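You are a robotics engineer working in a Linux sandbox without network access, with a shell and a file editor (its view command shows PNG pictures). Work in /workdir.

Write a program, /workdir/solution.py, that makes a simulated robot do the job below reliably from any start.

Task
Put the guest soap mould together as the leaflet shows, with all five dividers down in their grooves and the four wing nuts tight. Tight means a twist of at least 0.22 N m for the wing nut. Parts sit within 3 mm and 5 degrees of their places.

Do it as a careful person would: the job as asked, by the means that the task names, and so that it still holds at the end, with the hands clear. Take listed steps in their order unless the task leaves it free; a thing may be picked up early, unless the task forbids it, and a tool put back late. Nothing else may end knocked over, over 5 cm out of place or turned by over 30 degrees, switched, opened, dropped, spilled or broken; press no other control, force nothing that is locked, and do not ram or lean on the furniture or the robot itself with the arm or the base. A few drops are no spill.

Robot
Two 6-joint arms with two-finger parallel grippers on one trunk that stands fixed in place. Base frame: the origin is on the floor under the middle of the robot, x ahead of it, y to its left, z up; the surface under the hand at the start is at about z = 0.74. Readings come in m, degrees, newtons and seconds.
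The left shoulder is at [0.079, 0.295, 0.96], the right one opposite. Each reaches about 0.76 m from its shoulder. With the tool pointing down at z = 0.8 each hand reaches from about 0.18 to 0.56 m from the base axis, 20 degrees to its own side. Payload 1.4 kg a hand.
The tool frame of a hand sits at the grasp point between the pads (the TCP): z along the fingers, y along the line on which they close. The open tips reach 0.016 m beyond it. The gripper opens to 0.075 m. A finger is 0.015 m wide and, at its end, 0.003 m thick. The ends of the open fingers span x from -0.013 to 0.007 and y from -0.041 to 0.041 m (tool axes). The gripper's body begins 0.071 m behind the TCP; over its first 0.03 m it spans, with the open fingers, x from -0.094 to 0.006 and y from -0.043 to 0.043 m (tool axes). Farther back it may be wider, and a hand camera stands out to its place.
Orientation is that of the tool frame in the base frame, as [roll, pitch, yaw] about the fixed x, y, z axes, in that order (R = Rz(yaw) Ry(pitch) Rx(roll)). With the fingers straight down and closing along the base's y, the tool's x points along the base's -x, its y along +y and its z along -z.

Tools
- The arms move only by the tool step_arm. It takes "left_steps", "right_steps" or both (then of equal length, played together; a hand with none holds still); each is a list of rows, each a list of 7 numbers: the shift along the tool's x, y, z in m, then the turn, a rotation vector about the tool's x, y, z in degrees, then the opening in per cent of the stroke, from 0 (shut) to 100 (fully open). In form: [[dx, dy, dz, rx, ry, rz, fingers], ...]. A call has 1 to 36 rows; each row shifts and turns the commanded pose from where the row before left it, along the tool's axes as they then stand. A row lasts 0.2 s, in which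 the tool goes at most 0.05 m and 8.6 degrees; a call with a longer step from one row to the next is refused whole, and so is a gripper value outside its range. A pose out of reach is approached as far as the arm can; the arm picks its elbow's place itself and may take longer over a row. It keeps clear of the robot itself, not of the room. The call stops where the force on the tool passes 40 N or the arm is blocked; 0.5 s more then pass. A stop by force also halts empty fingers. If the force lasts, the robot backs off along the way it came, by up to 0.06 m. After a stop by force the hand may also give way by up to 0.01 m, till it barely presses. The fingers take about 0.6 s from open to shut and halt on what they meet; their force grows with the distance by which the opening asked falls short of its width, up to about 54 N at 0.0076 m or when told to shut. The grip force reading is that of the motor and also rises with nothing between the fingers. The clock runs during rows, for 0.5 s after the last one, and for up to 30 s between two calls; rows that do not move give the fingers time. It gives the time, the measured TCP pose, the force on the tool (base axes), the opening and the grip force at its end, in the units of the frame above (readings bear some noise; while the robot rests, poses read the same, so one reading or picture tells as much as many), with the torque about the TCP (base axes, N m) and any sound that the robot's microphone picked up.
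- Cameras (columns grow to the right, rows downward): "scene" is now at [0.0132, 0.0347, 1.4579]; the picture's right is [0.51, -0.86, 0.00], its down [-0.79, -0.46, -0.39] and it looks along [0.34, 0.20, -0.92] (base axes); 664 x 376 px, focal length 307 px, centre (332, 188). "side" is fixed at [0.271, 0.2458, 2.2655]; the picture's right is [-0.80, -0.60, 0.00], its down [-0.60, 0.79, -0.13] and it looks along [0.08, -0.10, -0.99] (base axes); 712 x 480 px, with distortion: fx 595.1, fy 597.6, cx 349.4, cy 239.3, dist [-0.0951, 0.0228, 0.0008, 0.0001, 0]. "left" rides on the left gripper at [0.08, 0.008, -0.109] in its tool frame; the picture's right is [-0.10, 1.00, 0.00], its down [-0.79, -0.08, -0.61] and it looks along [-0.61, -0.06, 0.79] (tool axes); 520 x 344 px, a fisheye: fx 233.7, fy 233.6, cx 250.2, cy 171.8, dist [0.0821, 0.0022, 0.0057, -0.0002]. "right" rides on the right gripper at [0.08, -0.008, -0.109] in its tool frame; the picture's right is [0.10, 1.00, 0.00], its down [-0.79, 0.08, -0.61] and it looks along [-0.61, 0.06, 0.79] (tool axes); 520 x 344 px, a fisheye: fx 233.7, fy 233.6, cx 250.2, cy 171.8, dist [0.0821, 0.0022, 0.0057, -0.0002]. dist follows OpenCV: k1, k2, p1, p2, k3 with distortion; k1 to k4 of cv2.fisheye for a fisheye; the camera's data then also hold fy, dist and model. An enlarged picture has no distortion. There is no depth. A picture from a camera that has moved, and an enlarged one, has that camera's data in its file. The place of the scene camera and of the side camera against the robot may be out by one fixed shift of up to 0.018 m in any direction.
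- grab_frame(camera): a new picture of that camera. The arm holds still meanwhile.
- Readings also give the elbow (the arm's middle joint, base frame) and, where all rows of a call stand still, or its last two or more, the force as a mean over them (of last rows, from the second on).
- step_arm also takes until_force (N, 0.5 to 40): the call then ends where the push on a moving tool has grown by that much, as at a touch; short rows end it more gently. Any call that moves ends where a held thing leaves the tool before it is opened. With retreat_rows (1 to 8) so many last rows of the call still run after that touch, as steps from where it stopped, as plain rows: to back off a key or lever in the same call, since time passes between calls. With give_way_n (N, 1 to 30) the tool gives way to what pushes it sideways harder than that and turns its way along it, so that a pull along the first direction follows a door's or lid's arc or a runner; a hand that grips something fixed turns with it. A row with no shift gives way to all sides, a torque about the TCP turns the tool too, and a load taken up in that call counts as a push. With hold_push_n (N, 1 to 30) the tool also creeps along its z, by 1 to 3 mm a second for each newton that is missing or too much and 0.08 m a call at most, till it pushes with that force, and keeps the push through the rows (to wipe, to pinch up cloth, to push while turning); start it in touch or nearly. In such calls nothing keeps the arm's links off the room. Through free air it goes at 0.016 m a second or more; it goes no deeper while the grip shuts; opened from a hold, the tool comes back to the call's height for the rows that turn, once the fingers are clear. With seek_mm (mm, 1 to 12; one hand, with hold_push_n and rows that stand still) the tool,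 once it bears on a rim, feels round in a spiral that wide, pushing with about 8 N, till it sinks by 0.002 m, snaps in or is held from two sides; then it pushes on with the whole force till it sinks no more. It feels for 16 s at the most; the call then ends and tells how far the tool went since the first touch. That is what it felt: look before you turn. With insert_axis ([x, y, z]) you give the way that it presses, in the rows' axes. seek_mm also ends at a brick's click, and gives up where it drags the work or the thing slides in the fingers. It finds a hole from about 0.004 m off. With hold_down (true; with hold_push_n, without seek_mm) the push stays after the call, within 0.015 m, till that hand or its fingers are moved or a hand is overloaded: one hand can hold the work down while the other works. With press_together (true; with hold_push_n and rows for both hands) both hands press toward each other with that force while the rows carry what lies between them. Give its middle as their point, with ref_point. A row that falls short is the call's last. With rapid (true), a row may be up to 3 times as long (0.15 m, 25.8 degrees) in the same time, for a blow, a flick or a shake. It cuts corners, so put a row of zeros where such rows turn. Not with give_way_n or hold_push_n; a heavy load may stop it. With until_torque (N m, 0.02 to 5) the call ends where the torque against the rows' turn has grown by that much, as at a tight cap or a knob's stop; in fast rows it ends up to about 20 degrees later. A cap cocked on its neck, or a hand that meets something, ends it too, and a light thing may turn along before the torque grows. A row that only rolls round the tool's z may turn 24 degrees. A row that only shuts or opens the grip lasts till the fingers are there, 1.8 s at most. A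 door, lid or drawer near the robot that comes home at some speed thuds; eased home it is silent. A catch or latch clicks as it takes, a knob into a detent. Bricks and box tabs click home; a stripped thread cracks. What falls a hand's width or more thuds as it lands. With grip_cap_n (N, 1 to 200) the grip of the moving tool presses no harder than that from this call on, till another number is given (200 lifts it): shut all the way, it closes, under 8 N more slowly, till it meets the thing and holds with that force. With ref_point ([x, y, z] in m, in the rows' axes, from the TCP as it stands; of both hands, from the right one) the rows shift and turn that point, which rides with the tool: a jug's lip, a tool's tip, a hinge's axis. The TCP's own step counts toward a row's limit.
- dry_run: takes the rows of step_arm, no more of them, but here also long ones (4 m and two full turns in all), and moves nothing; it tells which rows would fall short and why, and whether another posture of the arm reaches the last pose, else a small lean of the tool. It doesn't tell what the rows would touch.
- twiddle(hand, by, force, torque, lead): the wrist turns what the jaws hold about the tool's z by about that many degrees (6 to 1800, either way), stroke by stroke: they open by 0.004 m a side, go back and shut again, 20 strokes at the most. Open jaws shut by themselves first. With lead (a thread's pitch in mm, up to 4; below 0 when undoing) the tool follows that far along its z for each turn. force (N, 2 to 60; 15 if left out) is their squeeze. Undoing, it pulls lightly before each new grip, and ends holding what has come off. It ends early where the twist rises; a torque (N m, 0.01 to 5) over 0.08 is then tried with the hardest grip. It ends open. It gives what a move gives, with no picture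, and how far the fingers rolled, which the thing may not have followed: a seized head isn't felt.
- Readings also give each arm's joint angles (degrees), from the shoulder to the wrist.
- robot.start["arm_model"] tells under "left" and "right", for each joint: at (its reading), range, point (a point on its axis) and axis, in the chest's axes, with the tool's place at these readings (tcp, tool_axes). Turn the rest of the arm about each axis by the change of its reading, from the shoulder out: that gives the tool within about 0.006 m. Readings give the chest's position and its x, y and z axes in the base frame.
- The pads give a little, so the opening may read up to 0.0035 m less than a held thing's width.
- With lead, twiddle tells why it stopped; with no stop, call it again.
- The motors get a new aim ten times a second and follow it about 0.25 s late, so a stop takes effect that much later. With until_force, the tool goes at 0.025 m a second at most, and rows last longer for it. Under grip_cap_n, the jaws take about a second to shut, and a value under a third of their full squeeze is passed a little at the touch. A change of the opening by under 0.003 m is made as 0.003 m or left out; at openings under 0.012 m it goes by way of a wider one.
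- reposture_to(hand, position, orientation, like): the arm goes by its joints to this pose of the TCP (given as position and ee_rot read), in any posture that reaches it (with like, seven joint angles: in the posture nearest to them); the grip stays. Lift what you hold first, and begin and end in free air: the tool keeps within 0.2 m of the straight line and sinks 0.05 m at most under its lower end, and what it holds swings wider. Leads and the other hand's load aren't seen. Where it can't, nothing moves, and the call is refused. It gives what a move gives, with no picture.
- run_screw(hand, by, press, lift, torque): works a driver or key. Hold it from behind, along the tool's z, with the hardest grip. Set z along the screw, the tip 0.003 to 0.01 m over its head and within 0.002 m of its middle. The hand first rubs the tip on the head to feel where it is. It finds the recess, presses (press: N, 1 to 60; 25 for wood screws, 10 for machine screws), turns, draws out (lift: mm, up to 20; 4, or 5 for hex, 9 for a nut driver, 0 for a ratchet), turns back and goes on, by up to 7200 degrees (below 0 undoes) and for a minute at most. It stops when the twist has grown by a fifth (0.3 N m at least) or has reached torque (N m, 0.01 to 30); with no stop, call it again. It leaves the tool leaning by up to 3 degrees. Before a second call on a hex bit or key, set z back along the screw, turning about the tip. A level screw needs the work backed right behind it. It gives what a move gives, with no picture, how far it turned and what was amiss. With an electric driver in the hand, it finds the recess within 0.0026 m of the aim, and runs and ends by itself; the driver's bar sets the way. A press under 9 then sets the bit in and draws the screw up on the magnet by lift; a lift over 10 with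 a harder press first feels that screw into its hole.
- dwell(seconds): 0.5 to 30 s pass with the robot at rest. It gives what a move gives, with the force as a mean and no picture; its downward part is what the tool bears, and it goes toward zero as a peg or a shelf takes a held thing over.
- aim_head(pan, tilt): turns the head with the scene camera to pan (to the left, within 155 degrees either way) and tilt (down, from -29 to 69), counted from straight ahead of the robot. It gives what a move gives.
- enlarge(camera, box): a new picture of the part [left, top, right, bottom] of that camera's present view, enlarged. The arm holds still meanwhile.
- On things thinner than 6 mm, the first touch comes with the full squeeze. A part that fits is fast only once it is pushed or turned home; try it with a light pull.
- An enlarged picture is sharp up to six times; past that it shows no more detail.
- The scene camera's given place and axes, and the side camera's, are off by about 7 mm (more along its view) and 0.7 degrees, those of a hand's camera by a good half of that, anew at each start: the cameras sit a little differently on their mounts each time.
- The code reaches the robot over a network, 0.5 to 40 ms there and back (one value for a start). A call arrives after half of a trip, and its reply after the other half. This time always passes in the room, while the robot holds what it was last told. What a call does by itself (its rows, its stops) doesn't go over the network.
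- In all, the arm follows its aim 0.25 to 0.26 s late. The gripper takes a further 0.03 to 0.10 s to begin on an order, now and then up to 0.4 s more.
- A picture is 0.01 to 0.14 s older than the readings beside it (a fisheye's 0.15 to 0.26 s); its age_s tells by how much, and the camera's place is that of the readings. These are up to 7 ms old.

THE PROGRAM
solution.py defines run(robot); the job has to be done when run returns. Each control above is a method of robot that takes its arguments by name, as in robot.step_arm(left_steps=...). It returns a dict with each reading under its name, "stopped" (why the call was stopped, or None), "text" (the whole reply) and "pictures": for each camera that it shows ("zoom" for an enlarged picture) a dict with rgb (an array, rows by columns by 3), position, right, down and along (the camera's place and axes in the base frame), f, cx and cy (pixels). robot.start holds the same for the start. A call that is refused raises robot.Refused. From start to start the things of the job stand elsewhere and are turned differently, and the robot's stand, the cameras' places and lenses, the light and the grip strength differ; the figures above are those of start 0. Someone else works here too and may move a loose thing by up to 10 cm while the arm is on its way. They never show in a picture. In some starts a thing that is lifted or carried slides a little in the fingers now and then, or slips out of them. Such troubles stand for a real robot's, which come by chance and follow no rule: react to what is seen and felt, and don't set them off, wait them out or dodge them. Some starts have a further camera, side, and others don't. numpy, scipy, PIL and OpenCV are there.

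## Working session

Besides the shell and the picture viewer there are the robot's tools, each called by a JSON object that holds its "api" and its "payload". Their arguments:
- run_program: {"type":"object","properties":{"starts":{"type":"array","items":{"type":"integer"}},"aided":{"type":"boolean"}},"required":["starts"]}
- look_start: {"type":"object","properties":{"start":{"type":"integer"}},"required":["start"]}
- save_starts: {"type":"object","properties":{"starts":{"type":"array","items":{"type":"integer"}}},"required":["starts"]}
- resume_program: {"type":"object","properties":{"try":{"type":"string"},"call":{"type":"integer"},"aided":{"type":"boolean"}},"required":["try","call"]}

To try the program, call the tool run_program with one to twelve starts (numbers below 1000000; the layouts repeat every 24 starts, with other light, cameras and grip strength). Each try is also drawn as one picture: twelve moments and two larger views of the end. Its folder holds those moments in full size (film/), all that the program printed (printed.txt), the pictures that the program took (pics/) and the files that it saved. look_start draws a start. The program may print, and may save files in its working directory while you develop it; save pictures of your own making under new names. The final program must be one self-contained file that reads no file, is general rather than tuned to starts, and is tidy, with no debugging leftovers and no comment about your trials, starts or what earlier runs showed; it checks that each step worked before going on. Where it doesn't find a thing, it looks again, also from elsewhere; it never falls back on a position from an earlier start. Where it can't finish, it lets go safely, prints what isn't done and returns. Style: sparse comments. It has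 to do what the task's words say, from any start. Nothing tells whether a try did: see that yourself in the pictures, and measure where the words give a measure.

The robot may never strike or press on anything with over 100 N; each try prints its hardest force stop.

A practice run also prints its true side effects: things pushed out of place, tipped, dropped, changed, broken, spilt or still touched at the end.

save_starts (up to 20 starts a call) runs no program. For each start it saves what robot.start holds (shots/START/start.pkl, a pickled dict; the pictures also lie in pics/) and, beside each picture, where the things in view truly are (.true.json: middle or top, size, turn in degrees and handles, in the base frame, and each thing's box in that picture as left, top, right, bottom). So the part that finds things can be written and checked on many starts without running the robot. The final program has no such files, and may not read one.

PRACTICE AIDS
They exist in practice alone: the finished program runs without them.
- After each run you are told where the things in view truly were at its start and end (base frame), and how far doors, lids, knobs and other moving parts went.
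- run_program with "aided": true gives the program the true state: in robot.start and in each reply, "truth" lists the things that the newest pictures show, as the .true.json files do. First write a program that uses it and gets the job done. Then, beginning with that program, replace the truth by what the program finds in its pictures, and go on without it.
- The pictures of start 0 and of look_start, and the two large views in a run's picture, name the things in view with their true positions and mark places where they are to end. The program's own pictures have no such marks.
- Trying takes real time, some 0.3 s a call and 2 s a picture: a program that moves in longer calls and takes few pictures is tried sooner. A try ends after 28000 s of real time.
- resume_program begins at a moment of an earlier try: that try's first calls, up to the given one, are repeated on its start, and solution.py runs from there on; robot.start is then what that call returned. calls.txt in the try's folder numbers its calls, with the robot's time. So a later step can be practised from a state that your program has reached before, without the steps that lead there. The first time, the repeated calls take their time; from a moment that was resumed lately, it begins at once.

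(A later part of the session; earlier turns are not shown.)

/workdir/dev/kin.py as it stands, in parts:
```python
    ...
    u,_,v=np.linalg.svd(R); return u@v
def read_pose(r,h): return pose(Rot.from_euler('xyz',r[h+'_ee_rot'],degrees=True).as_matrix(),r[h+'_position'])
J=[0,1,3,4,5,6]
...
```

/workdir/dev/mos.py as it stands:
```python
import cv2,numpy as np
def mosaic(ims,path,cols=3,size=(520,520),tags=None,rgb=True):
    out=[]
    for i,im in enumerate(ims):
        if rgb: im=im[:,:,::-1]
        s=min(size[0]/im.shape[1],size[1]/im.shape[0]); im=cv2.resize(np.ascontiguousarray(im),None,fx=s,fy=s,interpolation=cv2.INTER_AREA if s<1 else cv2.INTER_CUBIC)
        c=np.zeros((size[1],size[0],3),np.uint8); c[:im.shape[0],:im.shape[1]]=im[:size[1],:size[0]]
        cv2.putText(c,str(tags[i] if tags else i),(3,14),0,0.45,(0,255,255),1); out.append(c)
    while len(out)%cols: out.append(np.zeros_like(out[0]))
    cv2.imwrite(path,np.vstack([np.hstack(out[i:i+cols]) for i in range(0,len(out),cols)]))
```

View /workdir/pics/a.png

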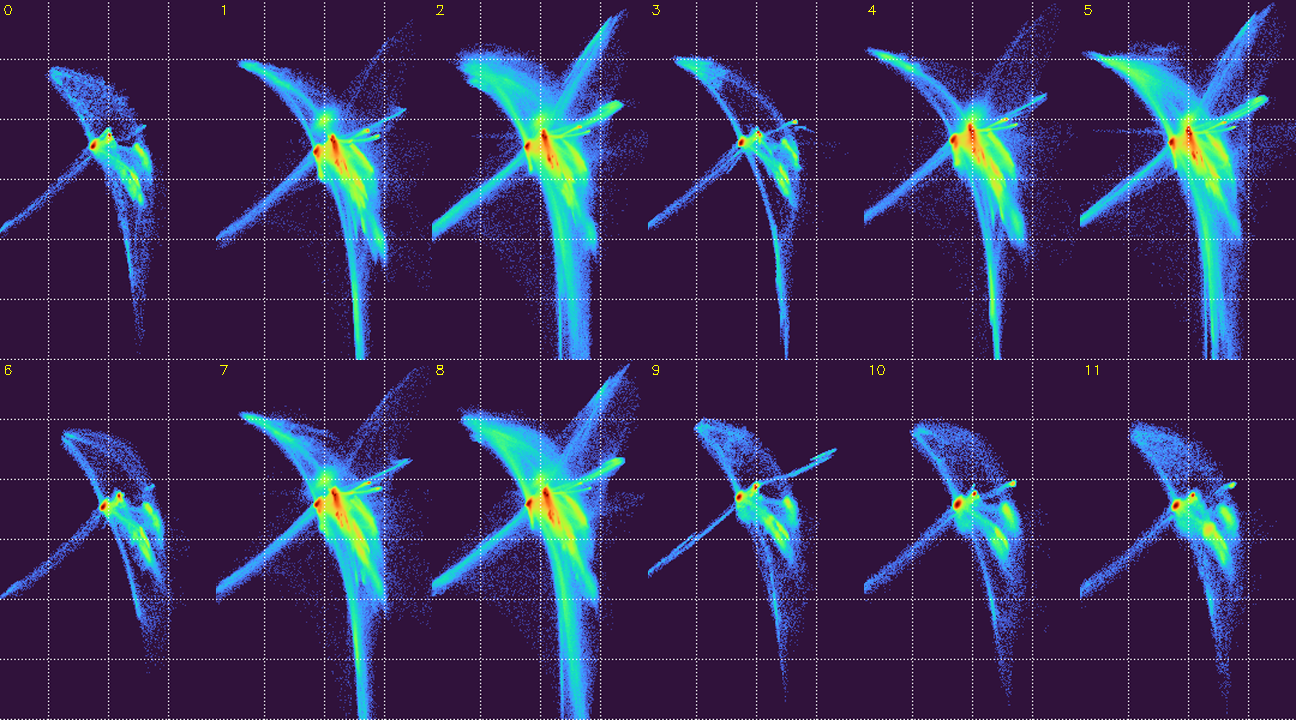

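```bash
mkdir -p /workdir/src; cd /workdir; cat > src/a_base.py <<'E'
"""Assembles the guest soap mould with both arms, guided by model fits to the camera pictures."""
import cv2
import numpy as np
from scipy.spatial import ConvexHull
from scipy.spatial.transform import Rotation

MM = 0.001
DEG = np.pi / 180
TABLE = 0.74
HANDS = ("left", "right")
UP = np.array([0.0, 0.0, 1.0])


class Trouble(Exception):
    pass


# ---------------------------------------------------------------- geometry

def rot(v):
    return cv2.Rodrigues(np.asarray(v, float))[0]


def rotvec(R):
    return Rotation.from_matrix(R).as_rotvec()


def pose(R=None, p=None):
    T = np.eye(4)
    if R is not None:
        T[:3, :3] = R
    if p is not None:
        T[:3, 3] = p
    return T


def shift(x=0.0, y=0.0, z=0.0):
    return pose(p=(x, y, z))


def turn(x=0.0, y=0.0, z=0.0):
    return pose(rot((x, y, z)))


def flat(x, y, yaw, z=TABLE):
    return pose(rot((0, 0, yaw)), (x, y, z))


def inv(T):
    return pose(T[:3, :3].T, -T[:3, :3].T @ T[:3, 3])


def apply(T, X):
    return np.asarray(X, float) @ T[:3, :3].T + T[:3, 3]


def twist(v):
    return pose(rot(v[3:]), v[:3])


def untwist(T):
    return np.r_[T[:3, 3], rotvec(T[:3, :3])]


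def yaw_of(T):
    return np.arctan2(T[1, 0], T[0, 0])


def wrap(a, period=2 * np.pi):
    return (a + period / 2) % period - period / 2


def unit(v):
    return v / np.maximum(np.linalg.norm(v, axis=-1, keepdims=True), 1e-12)


def nearest_rotation(M):
    u, _, v = np.linalg.svd(M)
    return u @ v


def sigmas(*v):
    """Three lengths in mm and three angles in degrees."""
    return np.array(v, float) * ([MM] * 3 + [DEG] * 3)

E
cat > src/b_shapes.py <<'E'

# ---------------------------------------------------------------- shapes

GREEN, GREY, WOOD, BROWN, YELLOW, BLUE, OTHER, WHITE, BLACK, STEEL = range(10)
PLAIN, HOLE, ROD = range(3)

PLATE = 12 * MM
WALL_H = 42 * MM
STUD_X, STUD_Y, STUD_TOP = 110 * MM, 72 * MM, 87 * MM
CELL_X, CELL_Y, END_X = 43 * MM, 21.5 * MM, 91 * MM
D = dict(hole=3.65 * MM, sink=4.5 * MM, wide=13 * MM, wide_d=5 * MM, slot=4.2 * MM, slot_d=4 * MM, r=0.7 * MM,
         LL=244 * MM, LW=18 * MM, SL=135 * MM, SW=12 * MM, BL=172 * MM, BW=30 * MM, BH=15 * MM, bhole=3.65 * MM,
         DL=177 * MM, DS=133 * MM, DT=3 * MM, DH=50 * MM, cut=4.2 * MM, cutz=25 * MM, ch=2 * MM, PL=248 * MM, PW=176 * MM,
         pr=1 * MM, stud=3 * MM, br=0.7 * MM, dr=0.2 * MM)


class Solid:
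    """A convex body."""

    def __init__(self, corners):
        self.corners = np.array(corners, float)
        self.planes = np.unique(ConvexHull(self.corners).equations.round(7), axis=0)

    def blocks(self, eye, X, inset):
        start = self.planes[:, :3] @ eye + self.planes[:, 3] + inset
        rate = (X - eye) @ self.planes[:, :3].T
        with np.errstate(divide="ignore", invalid="ignore"):
            t = -start / rate
        enter = np.where(rate < 0, t, 0.0).max(1)
        leave = np.where(rate >= 0, t, 1.0).min(1)
        return np.maximum(enter, 0) < np.minimum(leave, 1)

    def distance(self, X):
        return (X @ self.planes[:, :3].T + self.planes[:, 3]).max(-1)


def box(x0, x1, y0, y1, z0, z1):
    return Solid([(x, y, z) for x in (x0, x1) for y in (y0, y1) for z in (z0, z1)])


class Shape:
    """Points along a part's edges, each with its direction and the normals of the two faces that meet there."""

    def __init__(self, name, colour, size):
        self.name, self.colour, self.size = name, colour, np.array(size)
        self.rows = np.zeros((0, 15))
        self.solids = []

    def add(self, P, along, a, b, radius, kind=PLAIN, colour=None):
        n = len(P)
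        tail = [radius, kind, self.colour if colour is None else colour]
        self.rows = np.vstack([self.rows, np.hstack([P] + [np.broadcast_to(v, (n, 3)) for v in (along, a, b, tail)])])

    def edge(self, p, q, a, b, radius, kind=PLAIN, colour=None):
        p, q = np.array(p, float), np.array(q, float)
        length = np.linalg.norm(q - p)
        n = int(length / 0.0031) + (2 if length > 0.0035 else 1)
        trim = min(0.3 * length, 0.0012)
        s = np.linspace(trim, length - trim, n) / length if n > 1 else np.array([0.5])
        self.add(p + s[:, None] * (q - p), (q - p) / length, a, b, radius, kind, colour)

    def prism(self, outline, lo, hi, radius, frame=np.eye(3)):
        """An anticlockwise outline, drawn out along the third of the frame's axes."""
        pts = np.array(outline, float) @ frame[:2]
        w = frame[2]
        steps = unit(np.roll(pts, -1, 0) - pts)
        normals = np.cross(steps, np.cross(frame[0], frame[1]))
        for i, p in enumerate(pts):
            q = pts[(i + 1) % len(pts)]
            self.edge(p + hi * w, q + hi * w, w, normals[i], radius)
            self.edge(p + lo * w, q + lo * w, -w, normals[i], radius)
            if normals[i - 1] @ steps[i] < 0:
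                self.edge(p + lo * w, p + hi * w, normals[i - 1], normals[i], radius)

    def ring(self, x, y, z, radius, kind=HOLE, colour=None, n=20):
        t = np.arange(n) * 2 * np.pi / n
        out = np.c_[np.cos(t), np.sin(t), np.zeros(n)]
        self.add(radius * out + (x, y, z), np.cross(UP, out), UP, -out if kind == HOLE else out, 0.0, kind, colour)

    def rod(self, x, y, z0, z1, radius):
        for side in (1, -1):
            self.edge((x, y, z0), (x, y, z1), (side, 0, 0), (0, 0, 0), radius, ROD, STEEL)

    def block(self):
        (l, w, h) = self.size
        return box(-l / 2, l / 2, -w / 2, w / 2, 0, h)


def rectangle(l, w):
    return [(-l / 2, -w / 2), (l / 2, -w / 2), (l / 2, w / 2), (-l / 2, w / 2)]


def wall(name, length, width, grooves):
    """The grooves (middle, width, depth) are on the +y side."""
    s = Shape(name, WOOD, (length, width, WALL_H))
    outline = rectangle(length, width)[:3]
    y = width / 2
    right = length / 2
    for x, w, d in sorted(grooves, reverse=True):
        outline += [(x + w / 2, y), (x + w / 2, y - d), (x - w / 2, y - d), (x - w / 2, y)]
        s.solids.append(box(x + w / 2, right, -y, y, 0, WALL_H))
        right = x - w / 2
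    s.solids += [box(-length / 2, right, -y, y, 0, WALL_H),
                 box(-length / 2, length / 2, -y, y - max(g[2] for g in grooves), 0, WALL_H)]
    s.prism(outline + [(-length / 2, y)], 0, WALL_H, D['r'])
    return s


def long_wall():
    s = wall("long wall", D['LL'], D['LW'], [(k * CELL_X, D['slot'], D['slot_d']) for k in (-1, 0, 1)]
             + [(k * END_X, D['wide'], D['wide_d']) for k in (-1, 1)])
    for k in (-1, 1):
        s.ring(k * STUD_X, 0, WALL_H - (D['sink'] - D['hole']), D['hole'])
    return s


def short_wall():
    return wall("short wall", D['SL'], D['SW'], [(k * CELL_Y, D['slot'], D['slot_d']) for k in (-1, 1)])


def divider(name, colour, length, cuts, from_top):
    h, t, w, c = D['DH'], D['DT'] / 2, D['cut'] / 2, D['ch']
    s = Shape(name, colour, (length, 2 * t, h))
    outline = [(-length / 2, 0), (length / 2, 0), (length / 2, h)]
    z = D['cutz']
    for x in sorted(cuts, reverse=True):
        outline += [(x + w + c, h), (x + w, h - c), (x + w, z), (x - w, z), (x - w, h - c), (x - w - c, h)]
    outline.append((-length / 2, h))
    if not from_top:
        outline = [(x, h - z) for x, z in outline[::-1]]
    s.prism(outline, -t, t, D['dr'], np.array([(1.0, 0, 0), (0, 0, 1), (0, 1, 0)]))
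    s.solids.append(s.block())
    return s


def clamp_bar():
    s = Shape("clamp bar", BROWN, (D['BL'], D['BW'], D['BH']))
    s.prism(rectangle(*s.size[:2]), 0, s.size[2], D['br'])
    for k in (-1, 1):
        s.ring(k * STUD_Y, 0, s.size[2] - 0.8 * MM, D['bhole'])
    s.solids.append(s.block())
    return s


def mould_base():
    s = Shape("base", WHITE, (D['PL'], D['PW'], PLATE))
    s.prism(rectangle(*s.size[:2]), 0, PLATE, D['pr'])
    s.solids.append(s.block())
    for x in (-STUD_X, STUD_X):
        for y in (-STUD_Y, STUD_Y):
            s.rod(x, y, PLATE + 3 * MM, STUD_TOP - 2 * MM, D['stud'])
            s.solids.append(box(x - 2.6 * MM, x + 2.6 * MM, y - 2.6 * MM, y + 2.6 * MM, PLATE, STUD_TOP))
    return s


def make_shapes():
    return dict(base=mould_base(), long=long_wall(), short=short_wall(), bar=clamp_bar(),
                yellow=divider("long divider", YELLOW, D['DL'], (-CELL_X, 0, CELL_X), True),
                blue=divider("short divider", BLUE, D['DS'], (-CELL_Y, CELL_Y), False))

E
cat > src/c_vision.py <<'E'

# ---------------------------------------------------------------- pictures

# Hues as (log red/green, log blue/green), counted from the table's hue: class, two ends of a line, spread.
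HUES = [(GREEN, (-0.01, 0.02), (0.02, -0.06), 0.04), (GREY, (0.11, 0.14), (0.20, -0.08), 0.045),
        (WOOD, (0.29, -0.24), (0.58, -0.95), 0.075), (BROWN, (0.32, 0.03), (0.55, -0.27), 0.055),
        (YELLOW, (0.30, -1.05), (0.42, -2.6), 0.10), (BLUE, (-0.08, 0.36), (-0.65, 0.85), 0.10),
        (OTHER, (0.38, 0.16), (0.9, 0.45), 0.04), (OTHER, (-0.25, -0.25), (-0.9, -0.75), 0.08),
        (OTHER, (0.25, 0.5), (0.8, 1.2), 0.08)]


def hue_table():
    a, b = np.meshgrid(np.arange(-100, 101) / 100, np.arange(-280, 131) / 100, indexing="ij")
    X = np.dstack([a, b])
    table = np.zeros(a.shape + (OTHER + 1,))
    for kind, p, q, spread in HUES:
        p, d = np.array(p), np.subtract(q, p)
        along = np.clip((X - p) @ d / (d @ d), 0, 1)
        table[..., kind] += (1 + np.sum((X - p - along[..., None] * d) ** 2, -1) / (4 * spread ** 2)) ** -4.0
    table[..., OTHER] += 1e-4
    return (table / table.sum(-1, keepdims=True)).astype(np.float32)


HUE_TABLE = hue_table()


def log_colour(rgb):
    v = np.log(rgb + 4.0)
    return v[..., 0] - v[..., 1], v[..., 2] - v[..., 1], v[..., 1]


class Picture:
    def __init__(self, shot, hue=None):
        self.rgb = cv2.GaussianBlur(shot["rgb"].astype(np.float32), (0, 0), 0.7)
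        self.size = np.array(self.rgb.shape[1::-1])
        self.focal = np.array([shot["f"], shot.get("fy", shot["f"])])
        self.centre = np.array([shot["cx"], shot["cy"]]) - PIXEL_ORIGIN
        self.fisheye = shot["dist"] if shot.get("model") == "fisheye" else None
        self.given = pose(nearest_rotation(np.array([shot["right"], shot["down"], shot["along"]]).T), shot["position"])
        self.find_table(hue)

    def find_table(self, hue):
        """The table's hue and brightness set the white balance."""
        a, b, light = (v.ravel() for v in log_colour(cv2.resize(self.rgb, None, fx=0.25, fy=0.25, interpolation=cv2.INTER_AREA)))
        lit = light > 3.4
        if hue is None:
            count = np.histogram2d(a[lit], b[lit], bins=(50, 70), range=((-0.35, 0.15), (-0.55, 0.15)))[0]
            count = cv2.GaussianBlur(count, (0, 0), 1.5)
            peaks = np.argwhere((count == cv2.dilate(count, np.ones((5, 5)))) & (count > 0.12 * count.max()))
            hue = peaks[0] / 100 + (-0.345, -0.545) if len(peaks) else np.array([-0.12, -0.2])
        near = lit & (np.hypot(a - hue[0], (b - hue[1]) / 1.5) < 0.045)
        self.hue = np.array([np.median(a[near]), np.median(b[near])]) if near.mean() > 0.03 else hue
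        self.light = np.median(light[near]) if near.mean() > 0.03 else np.percentile(light, 60) - 0.3

    def classify(self, rgb):
        a, b, light = log_colour(rgb)
        i = np.clip((a - self.hue[0]) * 100 + 100.5, 0, 200).astype(int)
        j = np.clip((b - self.hue[1]) * 100 + 280.5, 0, 410).astype(int)
        p = HUE_TABLE[i, j]
        light = light - self.light
        white = p[..., GREY] * np.clip((light + 0.35) / 0.3, 0, 1)
        black = (p[..., GREY] + 0.5 * p[..., OTHER]) * np.clip((-0.3 - light) / 0.3, 0, 1)
        return np.concatenate([p, np.stack([white, black, np.ones_like(white)], -1)], -1)

    def project(self, X):
        """Pixels of points given in the camera's frame."""
        if self.fisheye is None:
            return X[..., :2] / np.maximum(X[..., 2:], 1e-4) * self.focal + self.centre
        r = np.maximum(np.hypot(X[..., 0], X[..., 1]), 1e-9)
        t = np.arctan2(r, X[..., 2])
        bent = t * np.polyval(np.r_[self.fisheye[::-1], 1.0], np.minimum(t * t, 2.0))
        return X[..., :2] * (bent / r)[..., None] * self.focal + self.centre

    def inside(self, uv, margin=0):
        ok = np.all((uv >= margin) & (uv <= self.size - 1 - margin), -1)
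        if self.fisheye is not None:
            ok &= np.linalg.norm((uv - self.centre) / self.focal, axis=-1) < 1.12
        return ok

    def sample(self, uv):
        uv = uv.astype(np.float32)
        return cv2.remap(self.rgb, uv[..., 0], uv[..., 1], cv2.INTER_LINEAR, borderMode=cv2.BORDER_REPLICATE)


PIXEL_ORIGIN = 0.5


# ---------------------------------------------------------------- model fitting

class Node:
    """A frame or a part, placed relative to its parent, with a belief about where it is."""

    def __init__(self, T, shape=None, parent=None):
        self.T, self.shape, self.parent = T, shape, parent

    @property
    def world(self):
        return self.T if self.parent is None else self.parent.world @ self.T

    def chain(self):
        return [self] + ([] if self.parent is None else self.parent.chain())

    def attach(self, parent):
        T = self.world
        self.parent, self.T = parent, T if parent is None else inv(parent.world) @ T


class View:
    """Pictures taken from one place; `hiding` are (frame, solid) pairs that are in the way but are not fitted."""

    def __init__(self, camera, pictures, hiding=()):
        self.camera, self.pictures, self.hiding = camera, pictures, list(hiding)


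def visible_edges(part, view, others):
    """The part's edge points that the camera sees: place, outward direction (part's frame), kind and colour."""
    rows = part.shape.rows
    eye = apply(inv(part.world), view.camera.world[:3, 3])
    P, along, a, b = rows[:, :3], rows[:, 3:6], rows[:, 6:9], rows[:, 9:12]
    radius, kind = rows[:, 12:13], rows[:, 13]
    sight = unit(eye - P)
    fa, fb = np.sum(a * sight, 1), np.sum(b * sight, 1)
    out = unit(np.cross(along, sight))
    rod, hole = kind == ROD, kind == HOLE
    out *= np.where(rod, a[:, 0], np.sign(np.sum(out * np.where(hole[:, None], b, a + b), 1)))[:, None]
    rim = np.minimum(fa, fb) < 0.02
    bisector = unit(a + b)
    axis = P - radius * bisector / np.maximum(np.sum(bisector * a, 1, keepdims=True), 0.5)
    X = np.where(rod[:, None], P + radius * out, axis + radius * np.where(rim[:, None], out, bisector))
    keep = np.where(hole, fa > 0.3, rod | (np.maximum(fa, fb) > 0.06) & (rim | (np.minimum(fa, fb) > 0.15)))
    keep &= np.abs(np.sum(along * sight, 1)) < 0.96
    index = np.flatnonzero(keep)
    world = apply(part.world, X[index])
    alike = np.zeros(len(index), bool)
    seen = np.ones(len(index), bool)
    eye = view.camera.world[:3, 3]
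    beyond = world + 0.12 * unit(world - eye) + 0.001 * out[index] @ part.world[:3, :3].T
    for other in others:
        T = inv(other.world)
        local, far, e = apply(T, world), apply(T, beyond), apply(T, eye)
        for solid in other.shape.solids:
            seen &= ~solid.blocks(e, local, 0.35 * MM if other is part else -0.3 * MM)
            if other.shape.colour == part.shape.colour:
                alike |= solid.blocks(e, far, 0.0)
    for frame, solid in view.hiding:
        T = inv(frame.world)
        seen &= ~solid.blocks(apply(T, eye), apply(T, world), -1.0 * MM)
    index, alike = index[seen], alike[seen]
    return dict(X=X[index], along=along[index], out=out[index], rim=rim[index] & ~alike & (kind[index] == PLAIN),
                kind=kind[index], colour=rows[index, 14].astype(int), index=index)


def find_edges(picture, T, edges, reach):
    """Looks across each edge point for the nearest likely edge of the picture, within about `reach` metres."""
    X = apply(T, edges["X"])
    uv = picture.project(X)
    tangent = unit(picture.project(X + 1e-4 * edges["along"] @ T[:3, :3].T) - uv)
    normal = np.c_[-tangent[:, 1], tangent[:, 0]]
    scale = np.sum((picture.project(X + 1e-4 * edges["out"] @ T[:3, :3].T) - uv) * normal, 1) / 1e-4
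    normal *= np.sign(scale)[:, None]
    scale = np.abs(scale)
    index = np.flatnonzero(picture.inside(uv, 4) & (X[:, 2] > 0.02))
    if not len(index):
        return None
    uv, tangent, normal, scale = uv[index], tangent[index], normal[index], scale[index]
    spread = np.clip(reach * scale, 1.0, 30)
    half = int(np.ceil(2 * spread.max())) + 4
    s = np.arange(-half, half + 1.0)
    line = uv[:, None] + s[None, :, None] * normal[:, None]
    width = np.clip(0.0004 * scale, 0.7, 3)[:, None, None] * tangent[:, None]
    rgb = sum(picture.sample(line + k * width) for k in (-1, 0, 1)) / 3
    slope = np.linalg.norm(rgb[:, 2:] - rgb[:, :-2], axis=2)
    contrast = (slope / (np.linalg.norm(rgb[:, 1:-1], axis=2) + 25))[:, 2:-2]
    classes = picture.classify(rgb)
    own = np.take_along_axis(classes, edges["colour"][index, None, None], 2)[..., 0]
    inner = np.maximum.reduce([own[:, :-6], own[:, 1:-5], own[:, 2:-4]])
    outer = np.minimum(own[:, 6:], own[:, 5:-1])
    darker = rgb[:, 5:-1].sum(2) < rgb[:, 1:-5].sum(2)
    rim, kind = edges["rim"][index, None], edges["kind"][index, None]
    fits = np.where(rim, inner * (1 - 0.92 * outer), np.where(kind == HOLE, inner * darker, 0.5 * np.minimum(inner, np.maximum(outer, 0.2))))
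    s = s[3:-3]
    peak = (slope[:, 2:-2] >= slope[:, 1:-3]) & (slope[:, 2:-2] > slope[:, 3:-1]) & picture.inside(line[:, 3:-3], 1)
    worth = peak * fits * np.clip((contrast - 0.015) / 0.08, 0, 1)
    score = worth * (0.6 + contrast) * np.exp(-0.5 * (s / spread[:, None]) ** 2) * (np.abs(s) <= 2 * spread[:, None] + 0.5)
    best = score.argmax(1)
    k = np.arange(len(best))
    lo, mid, hi = (slope[k, best + i] for i in (1, 2, 3))
    offset = s[best] + np.clip(0.5 * (lo - hi) / np.minimum(lo - 2 * mid + hi, -1e-6), -0.5, 0.5)
    return dict(index=index, normal=normal, scale=scale, uv=uv + offset[:, None] * normal,
                worth=np.where(score[k, best] > 0, worth[k, best], 0.0))


class Fit:
    """Moves the loose nodes until the parts' edges lie on those in the views.

    `loose` maps a node to its sigmas, or to (sigmas, expected pose).
    """

    def __init__(self, views, parts, loose, scenery=(), reaches=(4, 2, 1, 0.5)):
        self.nodes = list(loose)
        self.priors = [v if isinstance(v, tuple) else (v, n.T.copy()) for n, v in loose.items()]
        others = list(parts) + [p for p in scenery if p not in parts]
        edges = None
        for i, reach in enumerate(reaches):
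            if i % 2 == 0:
                edges = [(view, part, visible_edges(part, view, others)) for view in views for part in parts]
            self.matches = []
            for view, part, e in edges:
                for picture in view.pictures:
                    m = find_edges(picture, inv(view.camera.world) @ part.world, e, reach * MM)
                    if m is not None:
                        m.update(view=view, part=part, picture=picture, X=e["X"][m["index"]], rim=e["rim"][m["index"]],
                                 kind=e["kind"][m["index"]], row=e["index"][m["index"]])
                        self.matches.append(m)
            for narrow in (1.0, 0.5, 0.3):
                self.step(reach * MM * narrow)

    def step(self, tolerance):
        n = 6 * len(self.nodes)
        H, g = np.zeros((n, n)), np.zeros(n)
        for m in self.matches:
            camera, picture = m["view"].camera, m["picture"]
            world = apply(m["part"].world, m["X"])
            X = apply(inv(camera.world), world)
            uv = picture.project(X)
            error = np.sum((uv - m["uv"]) * m["normal"], 1)
            slope = np.stack([np.sum((picture.project(X + 1e-5 * e) - uv) * m["normal"], 1) / 1e-5 for e in np.eye(3)], 1)
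            slope = slope @ camera.world[:3, :3].T
            noise = np.hypot(0.35, m["scale"] * np.where(m["rim"], 0.10, 0.25) * MM)
            weight = m["worth"] / (1 + (error / np.hypot(noise, tolerance * m["scale"])) ** 2) ** 2 / noise ** 2 / 6
            J = np.zeros((len(X), n))
            for sign, chain in ((1, m["part"].chain()), (-1, camera.chain())):
                for node in chain:
                    if node in self.nodes:
                        k = 6 * self.nodes.index(node)
                        local = slope @ node.world[:3, :3]
                        J[:, k:k + 6] += sign * np.hstack([local, np.cross(apply(inv(node.world), world), local)])
            H += J.T @ (J * weight[:, None])
            g += J.T @ (weight * error)
            m["error"] = error
        for k, (node, (sigma, expected)) in enumerate(zip(self.nodes, self.priors)):
            k = slice(6 * k, 6 * k + 6)
            A = np.kron(np.eye(2), expected[:3, :3].T @ node.T[:3, :3]) / np.maximum(sigma, 1e-6)[:, None]
            H[k, k] += A.T @ A
            g[k] += A.T @ (untwist(inv(expected) @ node.T) / np.maximum(sigma, 1e-6))
        self.cov = np.linalg.inv(H)
        for node, d in zip(self.nodes, (-self.cov @ g).reshape(-1, 6)):
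            node.T = node.T @ twist(d)

    def support(self, part, rims=True):
        """The share of the part's visible edge points that lie on an edge of the picture, and how many do."""
        hits = [((m["worth"] > 0.15) & (np.abs(m["error"]) < np.hypot(0.8, 0.5 * MM * m["scale"])))[m["rim"] | (not rims)]
                for m in self.matches if m["part"] is part]
        hits = np.concatenate(hits) if hits else np.zeros(0)
        return (hits.mean() if len(hits) else 0.0), int(hits.sum())

    def doubt(self, node):
        k = 6 * self.nodes.index(node)
        return np.sqrt(np.diag(self.cov)[k:k + 6])

E
cat > dev/lib.py <<'E'
import glob,pickle,json,sys,os,time
for _f in sorted(glob.glob('/workdir/src/*.py')): exec(compile(open(_f).read(),_f,'exec'))
sys.path.insert(0,'/workdir/dev')
from mos import mosaic
np.set_printoptions(precision=2,suppress=True,linewidth=200)
def truth(s):
    T={}
    for f in glob.glob(f'/workdir/shots/{s%24}/pics/*.true.json'):
        for t in json.load(open(f))['things']: T[(t['name'],tuple(t['centre']))]=t
    return [T[k] for k in sorted(T)]
KEY={'mould base':'base','long mould wall':'long','short mould wall':'short','clamp bar':'bar','long divider':'yellow','short divider':'blue','wing nut':'nut'}
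def true_parts(things,S):
    out=[]
    for t in things:
        k=KEY[t['name']]
        if k in S: out.append(Node(flat(*t['centre'][:2],t['yaw']*DEG,t['foot_top_z'][0]),S[k]))
    return out
def draw(fit,picture,z=2):
    im=cv2.resize(np.clip(picture.rgb,0,255).astype(np.uint8),None,fx=z,fy=z,interpolation=cv2.INTER_CUBIC)
    for m in fit.matches:
        if m['picture'] is not picture: continue
        uv=picture.project(apply(inv(m['view'].camera.world)@m['part'].world,m['X']))
        ok=(m['worth']>0.15)&(np.abs(m['error'])<np.hypot(0.8,0.5*MM*m['scale']))
        for p,o,r in zip(uv,ok,m['rim']):
            cv2.circle(im,tuple(int(v) for v in ((p+0.5)*z-0.5)*16),16,((0,255,0) if r else (0,255,255)) if o else ((255,0,0) if r else (255,0,255)),-1,cv2.LINE_AA,4)
    return im
PAL=np.array([(0,90,0),(120,120,120),(255,170,80),(130,40,20),(255,255,0),(0,80,255),(255,0,255),(255,255,255),(0,0,0),(0,0,0)],np.float32)
def classmap(p):
    c=p.classify(p.rgb).copy(); c[...,GREY]-=c[...,WHITE]+c[...,BLACK]; c[...,STEEL]=0
    return np.clip(c@PAL,0,255).astype(np.uint8)
E
cat > dev/t1.py <<'E'
exec(open('/workdir/dev/lib.py').read())
ims=[]
for s in (0,4,3):
    d=pickle.load(open(f'/workdir/data/survey{s}.pkl','rb'))
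    p=Picture(d['full']); t=Picture(d['tiles'][4],p.hue); print(p.hue,t.hue,p.light,t.light)
    ims+=[classmap(p),classmap(t)]
    if d['hand']:
        print(np.array([Picture(h[3]).hue for h in d['hand']]).T)
        for i in (3,30): ims.append(classmap(Picture(d['hand'][i][3])))
o=pickle.load(open('/workdir/runs/008_start5/out.pkl','rb'))
ims+=[classmap(Picture(o[i][2])) for i in (9,15)]
mosaic(ims,'/workdir/pics/a.png',cols=4,size=(440,280))
E
python3 dev/t1.py
```

```text
[-0.12 -0.22] [-0.12 -0.22] 4.8498025 4.803403
[[-0.06 -0.06 -0.06 -0.07 -0.07 -0.07 -0.06 -0.06 -0.07 -0.07 -0.06 -0.06 -0.06 -0.06 -0.07 -0.06 -0.06 -0.06 -0.06 -0.06 -0.06 -0.06 -0.07 -0.06 -0.1  -0.1  -0.11 -0.11 -0.11 -0.1  -0.1  -0.11
  -0.11 -0.11 -0.11 -0.1  -0.1  -0.11 -0.11 -0.11 -0.1  -0.1  -0.11 -0.11 -0.1  -0.1  -0.11 -0.11]
 [-0.26 -0.26 -0.26 -0.26 -0.26 -0.27 -0.26 -0.27 -0.26 -0.26 -0.26 -0.27 -0.27 -0.26 -0.26 -0.27 -0.26 -0.26 -0.26 -0.26 -0.26 -0.27 -0.26 -0.26 -0.21 -0.22 -0.21 -0.22 -0.23 -0.22 -0.21 -0.21
  -0.22 -0.22 -0.22 -0.21 -0.22 -0.22 -0.22 -0.22 -0.21 -0.22 -0.21 -0.22 -0.22 -0.22 -0.21 -0.22]]
[-0.04 -0.22] [-0.04 -0.22] 4.7998095 4.779636
[[-0.06 -0.06 -0.05 -0.05 -0.05 -0.05 -0.05 -0.06 -0.06 -0.05 -0.06 -0.05 -0.06 -0.05 -0.05 -0.05 -0.05 -0.06 -0.05 -0.06 -0.05 -0.05 -0.06 -0.06 -0.09 -0.09 -0.09 -0.09 -0.09 -0.09 -0.08 -0.09
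  -0.09 -0.09 -0.08 -0.09 -0.09 -0.09 -0.09 -0.09 -0.09 -0.09 -0.09 -0.09 -0.09 -0.09 -0.09 -0.09]
 [-0.2  -0.2  -0.2  -0.2  -0.21 -0.2  -0.21 -0.2  -0.2  -0.2  -0.2  -0.2  -0.2  -0.2  -0.2  -0.2  -0.2  -0.2  -0.2  -0.2  -0.2  -0.2  -0.2  -0.2  -0.19 -0.2  -0.19 -0.19 -0.19 -0.19 -0.2  -0.19
  -0.2  -0.19 -0.19 -0.2  -0.2  -0.2  -0.2  -0.19 -0.2  -0.2  -0.19 -0.19 -0.19 -0.19 -0.19 -0.19]]
[-0.14 -0.15] [-0.14 -0.14] 4.76025 4.7361274
```

View /workdir/pics/a.png

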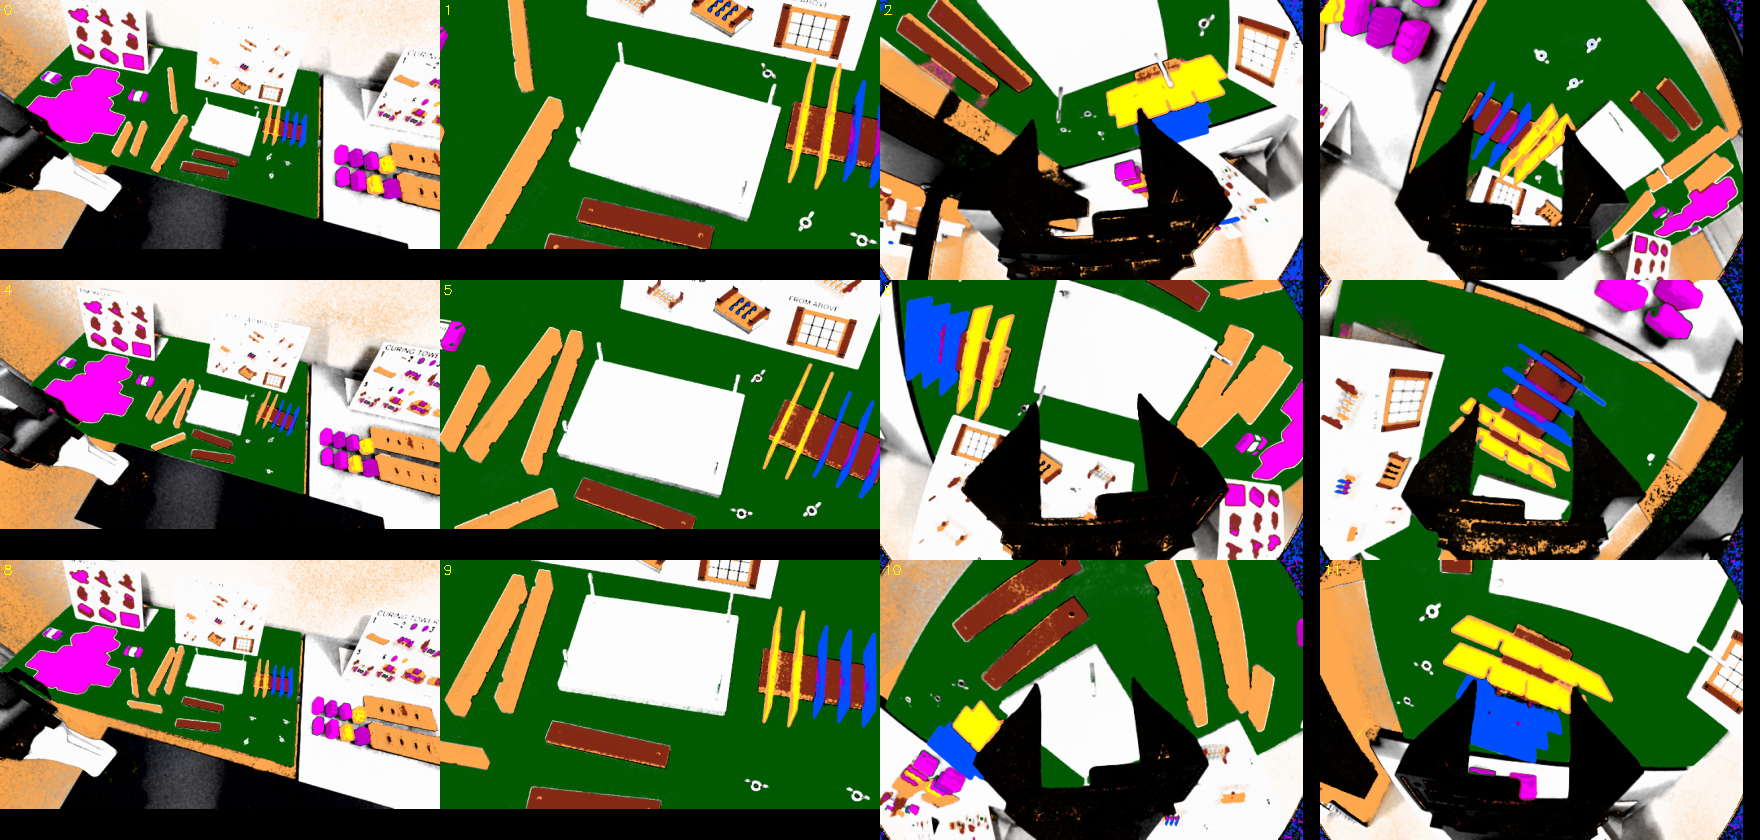

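```bash
cd /workdir; cat >> src/c_vision.py <<'E'

def swing_onto(view, parts, node, span=7 * DEG):
    """Turns `node` about the camera so that the parts' outlines meet their colours in the first picture."""
    picture, Tc = view.pictures[0], view.camera.world
    maps = cv2.GaussianBlur(picture.classify(picture.rgb), (0, 0), 2.0)
    X, sign, colour = [], [], []
    for part in parts:
        e = visible_edges(part, view, parts)
        for side in (-1, 1):
            X.append(apply(inv(Tc) @ part.world, e["X"] + side * 0.003 * e["out"])[e["rim"]][::3])
            colour.append(e["colour"][e["rim"]][::3])
            sign.append(np.full(len(X[-1]), -side))
    X, sign, colour = np.vstack(X), np.concatenate(sign), np.concatenate(colour)
    keep = picture.inside(picture.project(X), 10)
    X, sign, colour = X[keep], sign[keep], colour[keep]
    best = np.zeros(3)
    for half, n, rolls in ((span, 17, 5), (span / 6, 7, 5)):
        steps = np.linspace(-half, half, n)
        turns = best + np.array([(a, b, c) for a in steps for b in steps for c in np.linspace(-half, half, rolls) * 0.7])
        uv = picture.project(X @ Rotation.from_rotvec(turns).as_matrix())
        u, v = np.clip(uv + 0.5, 0, picture.size - 1).astype(int).transpose(2, 0, 1)
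        best = turns[np.argmax((maps[v, u, colour] * sign).sum(1))]
    node.T = Tc @ pose(rot(best)) @ inv(Tc) @ node.T
E
cat > dev/t2.py <<'E'
exec(open('/workdir/dev/lib.py').read())
S=make_shapes()
ims=[]; res={}
for s in (0,2,4):
    d=pickle.load(open(f'/workdir/data/survey{s}.pkl','rb'))
    parts=true_parts(truth(s),S)
    full=Picture(d['full']); tiles=[Picture(t,full.hue) for t in d['tiles']]
    cam=Node(full.given.copy()); v=View(cam,[full])
    t=time.time(); swing_onto(v,parts,cam,3*DEG); v=View(cam,tiles)
    Fit([v],parts,{cam:sigmas(20,20,20,2,2,2)},reaches=(8,4,2))
    # groove side
    for p in parts:
        if 'wall' in p.shape.name and s==0:
            sc=[]
            for k in (0,1):
                f=Fit([v],[p],{p:sigmas(2,2,0.01,0.01,0.01,2)},parts,reaches=(2,1)); sc.append(f.support(p,False)[0]); p.T=p.T@turn(z=np.pi)
            print(np.array(sc))
    T0=[p.T.copy() for p in parts]
    f=Fit([v],parts,{cam:sigmas(20,20,20,2,2,2),**{p:sigmas(1,1,0.01,0.01,0.01,1) for p in parts}},reaches=(3,2,1,0.5))
    print(s,'t',time.time()-t,untwist(inv(full.given)@cam.T)/sigmas(1,1,1,1,1,1),np.array([f.support(p)[0] for p in parts]))
    if s==0: ims+=[draw(f,tiles[4]),draw(f,tiles[5])]
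    out=[]
    for i,(h,cmd,r,shot) in enumerate(d['hand']):
        pic=Picture(shot); c=Node(pic.given.copy()); hv=View(c,[pic]); t=time.time()
        swing_onto(hv,parts,c); t1=time.time()
        g=Fit([hv],parts,{c:sigmas(20,20,20,5,5,5)},reaches=(10,6,4,2,1,0.5))
        n=sum(g.support(p)[1] for p in parts); tot=sum(m['rim'].sum() for m in g.matches)
        if s==0 and i%4==0: print(h,'%.2f %.2f'%(t1-t,time.time()-t1),n,tot,untwist(inv(pic.given)@c.T)/sigmas(1,1,1,1,1,1),g.doubt(c)/sigmas(1,1,1,1,1,1))
        out.append((h,cmd,r,pic.given,c.T,n))
        if s==0 and i in (4,28): ims.append(draw(g,pic))
    res[s]=(d['start'],out,[(p.shape.name,p.T) for p in parts],cam.T)
pickle.dump(res,open('/workdir/data/handfits.pkl','wb'))
mosaic(ims,'/workdir/pics/a.png',cols=2,size=(900,560))
E
python3 dev/t2.py
```

```text
[0.86 0.7 ]
[0.96 0.69]
[0.92 0.71]
[0.91 0.83]
0 t 2.9084887504577637 [-4.76 -1.14 -5.6  -0.71 -0.73  0.44] [0.63 0.65 0.58 0.79 0.89 0.95 0.48 0.79 0.79 0.91 0.97 0.96]
left 0.21 0.56 255 769 [ -7.05 -12.43   0.58  -0.63   1.13  -2.46] [0.63 0.89 0.39 0.19 0.11 0.05]
left 0.39 0.36 388 617 [-3.56 -9.49  7.2  -1.18  1.27 -1.04] [0.72 0.79 0.27 0.15 0.08 0.08]
left 0.69 0.56 508 809 [-0.99  0.15  8.77  0.67  2.37 -2.89] [0.83 0.64 0.34 0.1  0.14 0.07]
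left 0.36 0.64 365 1024 [ 3.3  -9.16 11.87 -2.85 -0.8  -1.93] [0.66 0.86 0.57 0.19 0.13 0.05]
left 1.13 0.64 853 1630 [-2.3   4.33 16.4  -0.97  1.8  -0.89] [0.34 0.56 0.19 0.11 0.05 0.03]
left 0.26 0.59 315 905 [  6.21 -16.04   6.99  -1.42   0.71  -3.64] [1.   1.47 0.28 0.22 0.14 0.12]
right 0.63 0.51 478 1511 [  5.39  -0.46 -11.12   1.59   0.92  -2.65] [0.56 0.56 0.33 0.08 0.08 0.11]
right 0.27 0.53 473 912 [-4.64 -5.   -9.22  1.08  1.6  -3.97] [0.34 0.66 0.44 0.18 0.06 0.06]
right 0.32 0.59 333 812 [-10.5  -11.21   3.49  -2.38   3.64  -4.19] [0.96 2.14 0.6  0.34 0.18 0.17]
right 0.53 0.56 660 1585 [-1.31 -5.19 -3.74 -1.31  2.53 -3.02] [0.59 0.58 0.45 0.1  0.1  0.05]
right 0.68 0.62 728 1423 [-1.15  1.53 -4.96 -0.24  2.19 -1.82] [0.38 0.4  0.29 0.05 0.04 0.07]
right 2.25 0.70 1100 1833 [ 0.67 -1.2  -6.03  0.51  2.07 -1.94] [0.36 0.44 0.3  0.06 0.05 0.03]
2 t 2.1877083778381348 [  7.69 -17.88  -5.68   0.84  -0.57   0.26] [0.73 0.65 0.81 0.76 0.95 0.92 0.54 0.74 0.75 0.78 0.95 0.96]
4 t 2.294748067855835 [ -4.66 -12.19 -18.11  -0.47  -0.15  -0.42] [0.49 0.74 0.87 0.88 0.92 0.83 0.51 0.88 0.87 0.98 0.94 0.97]
```

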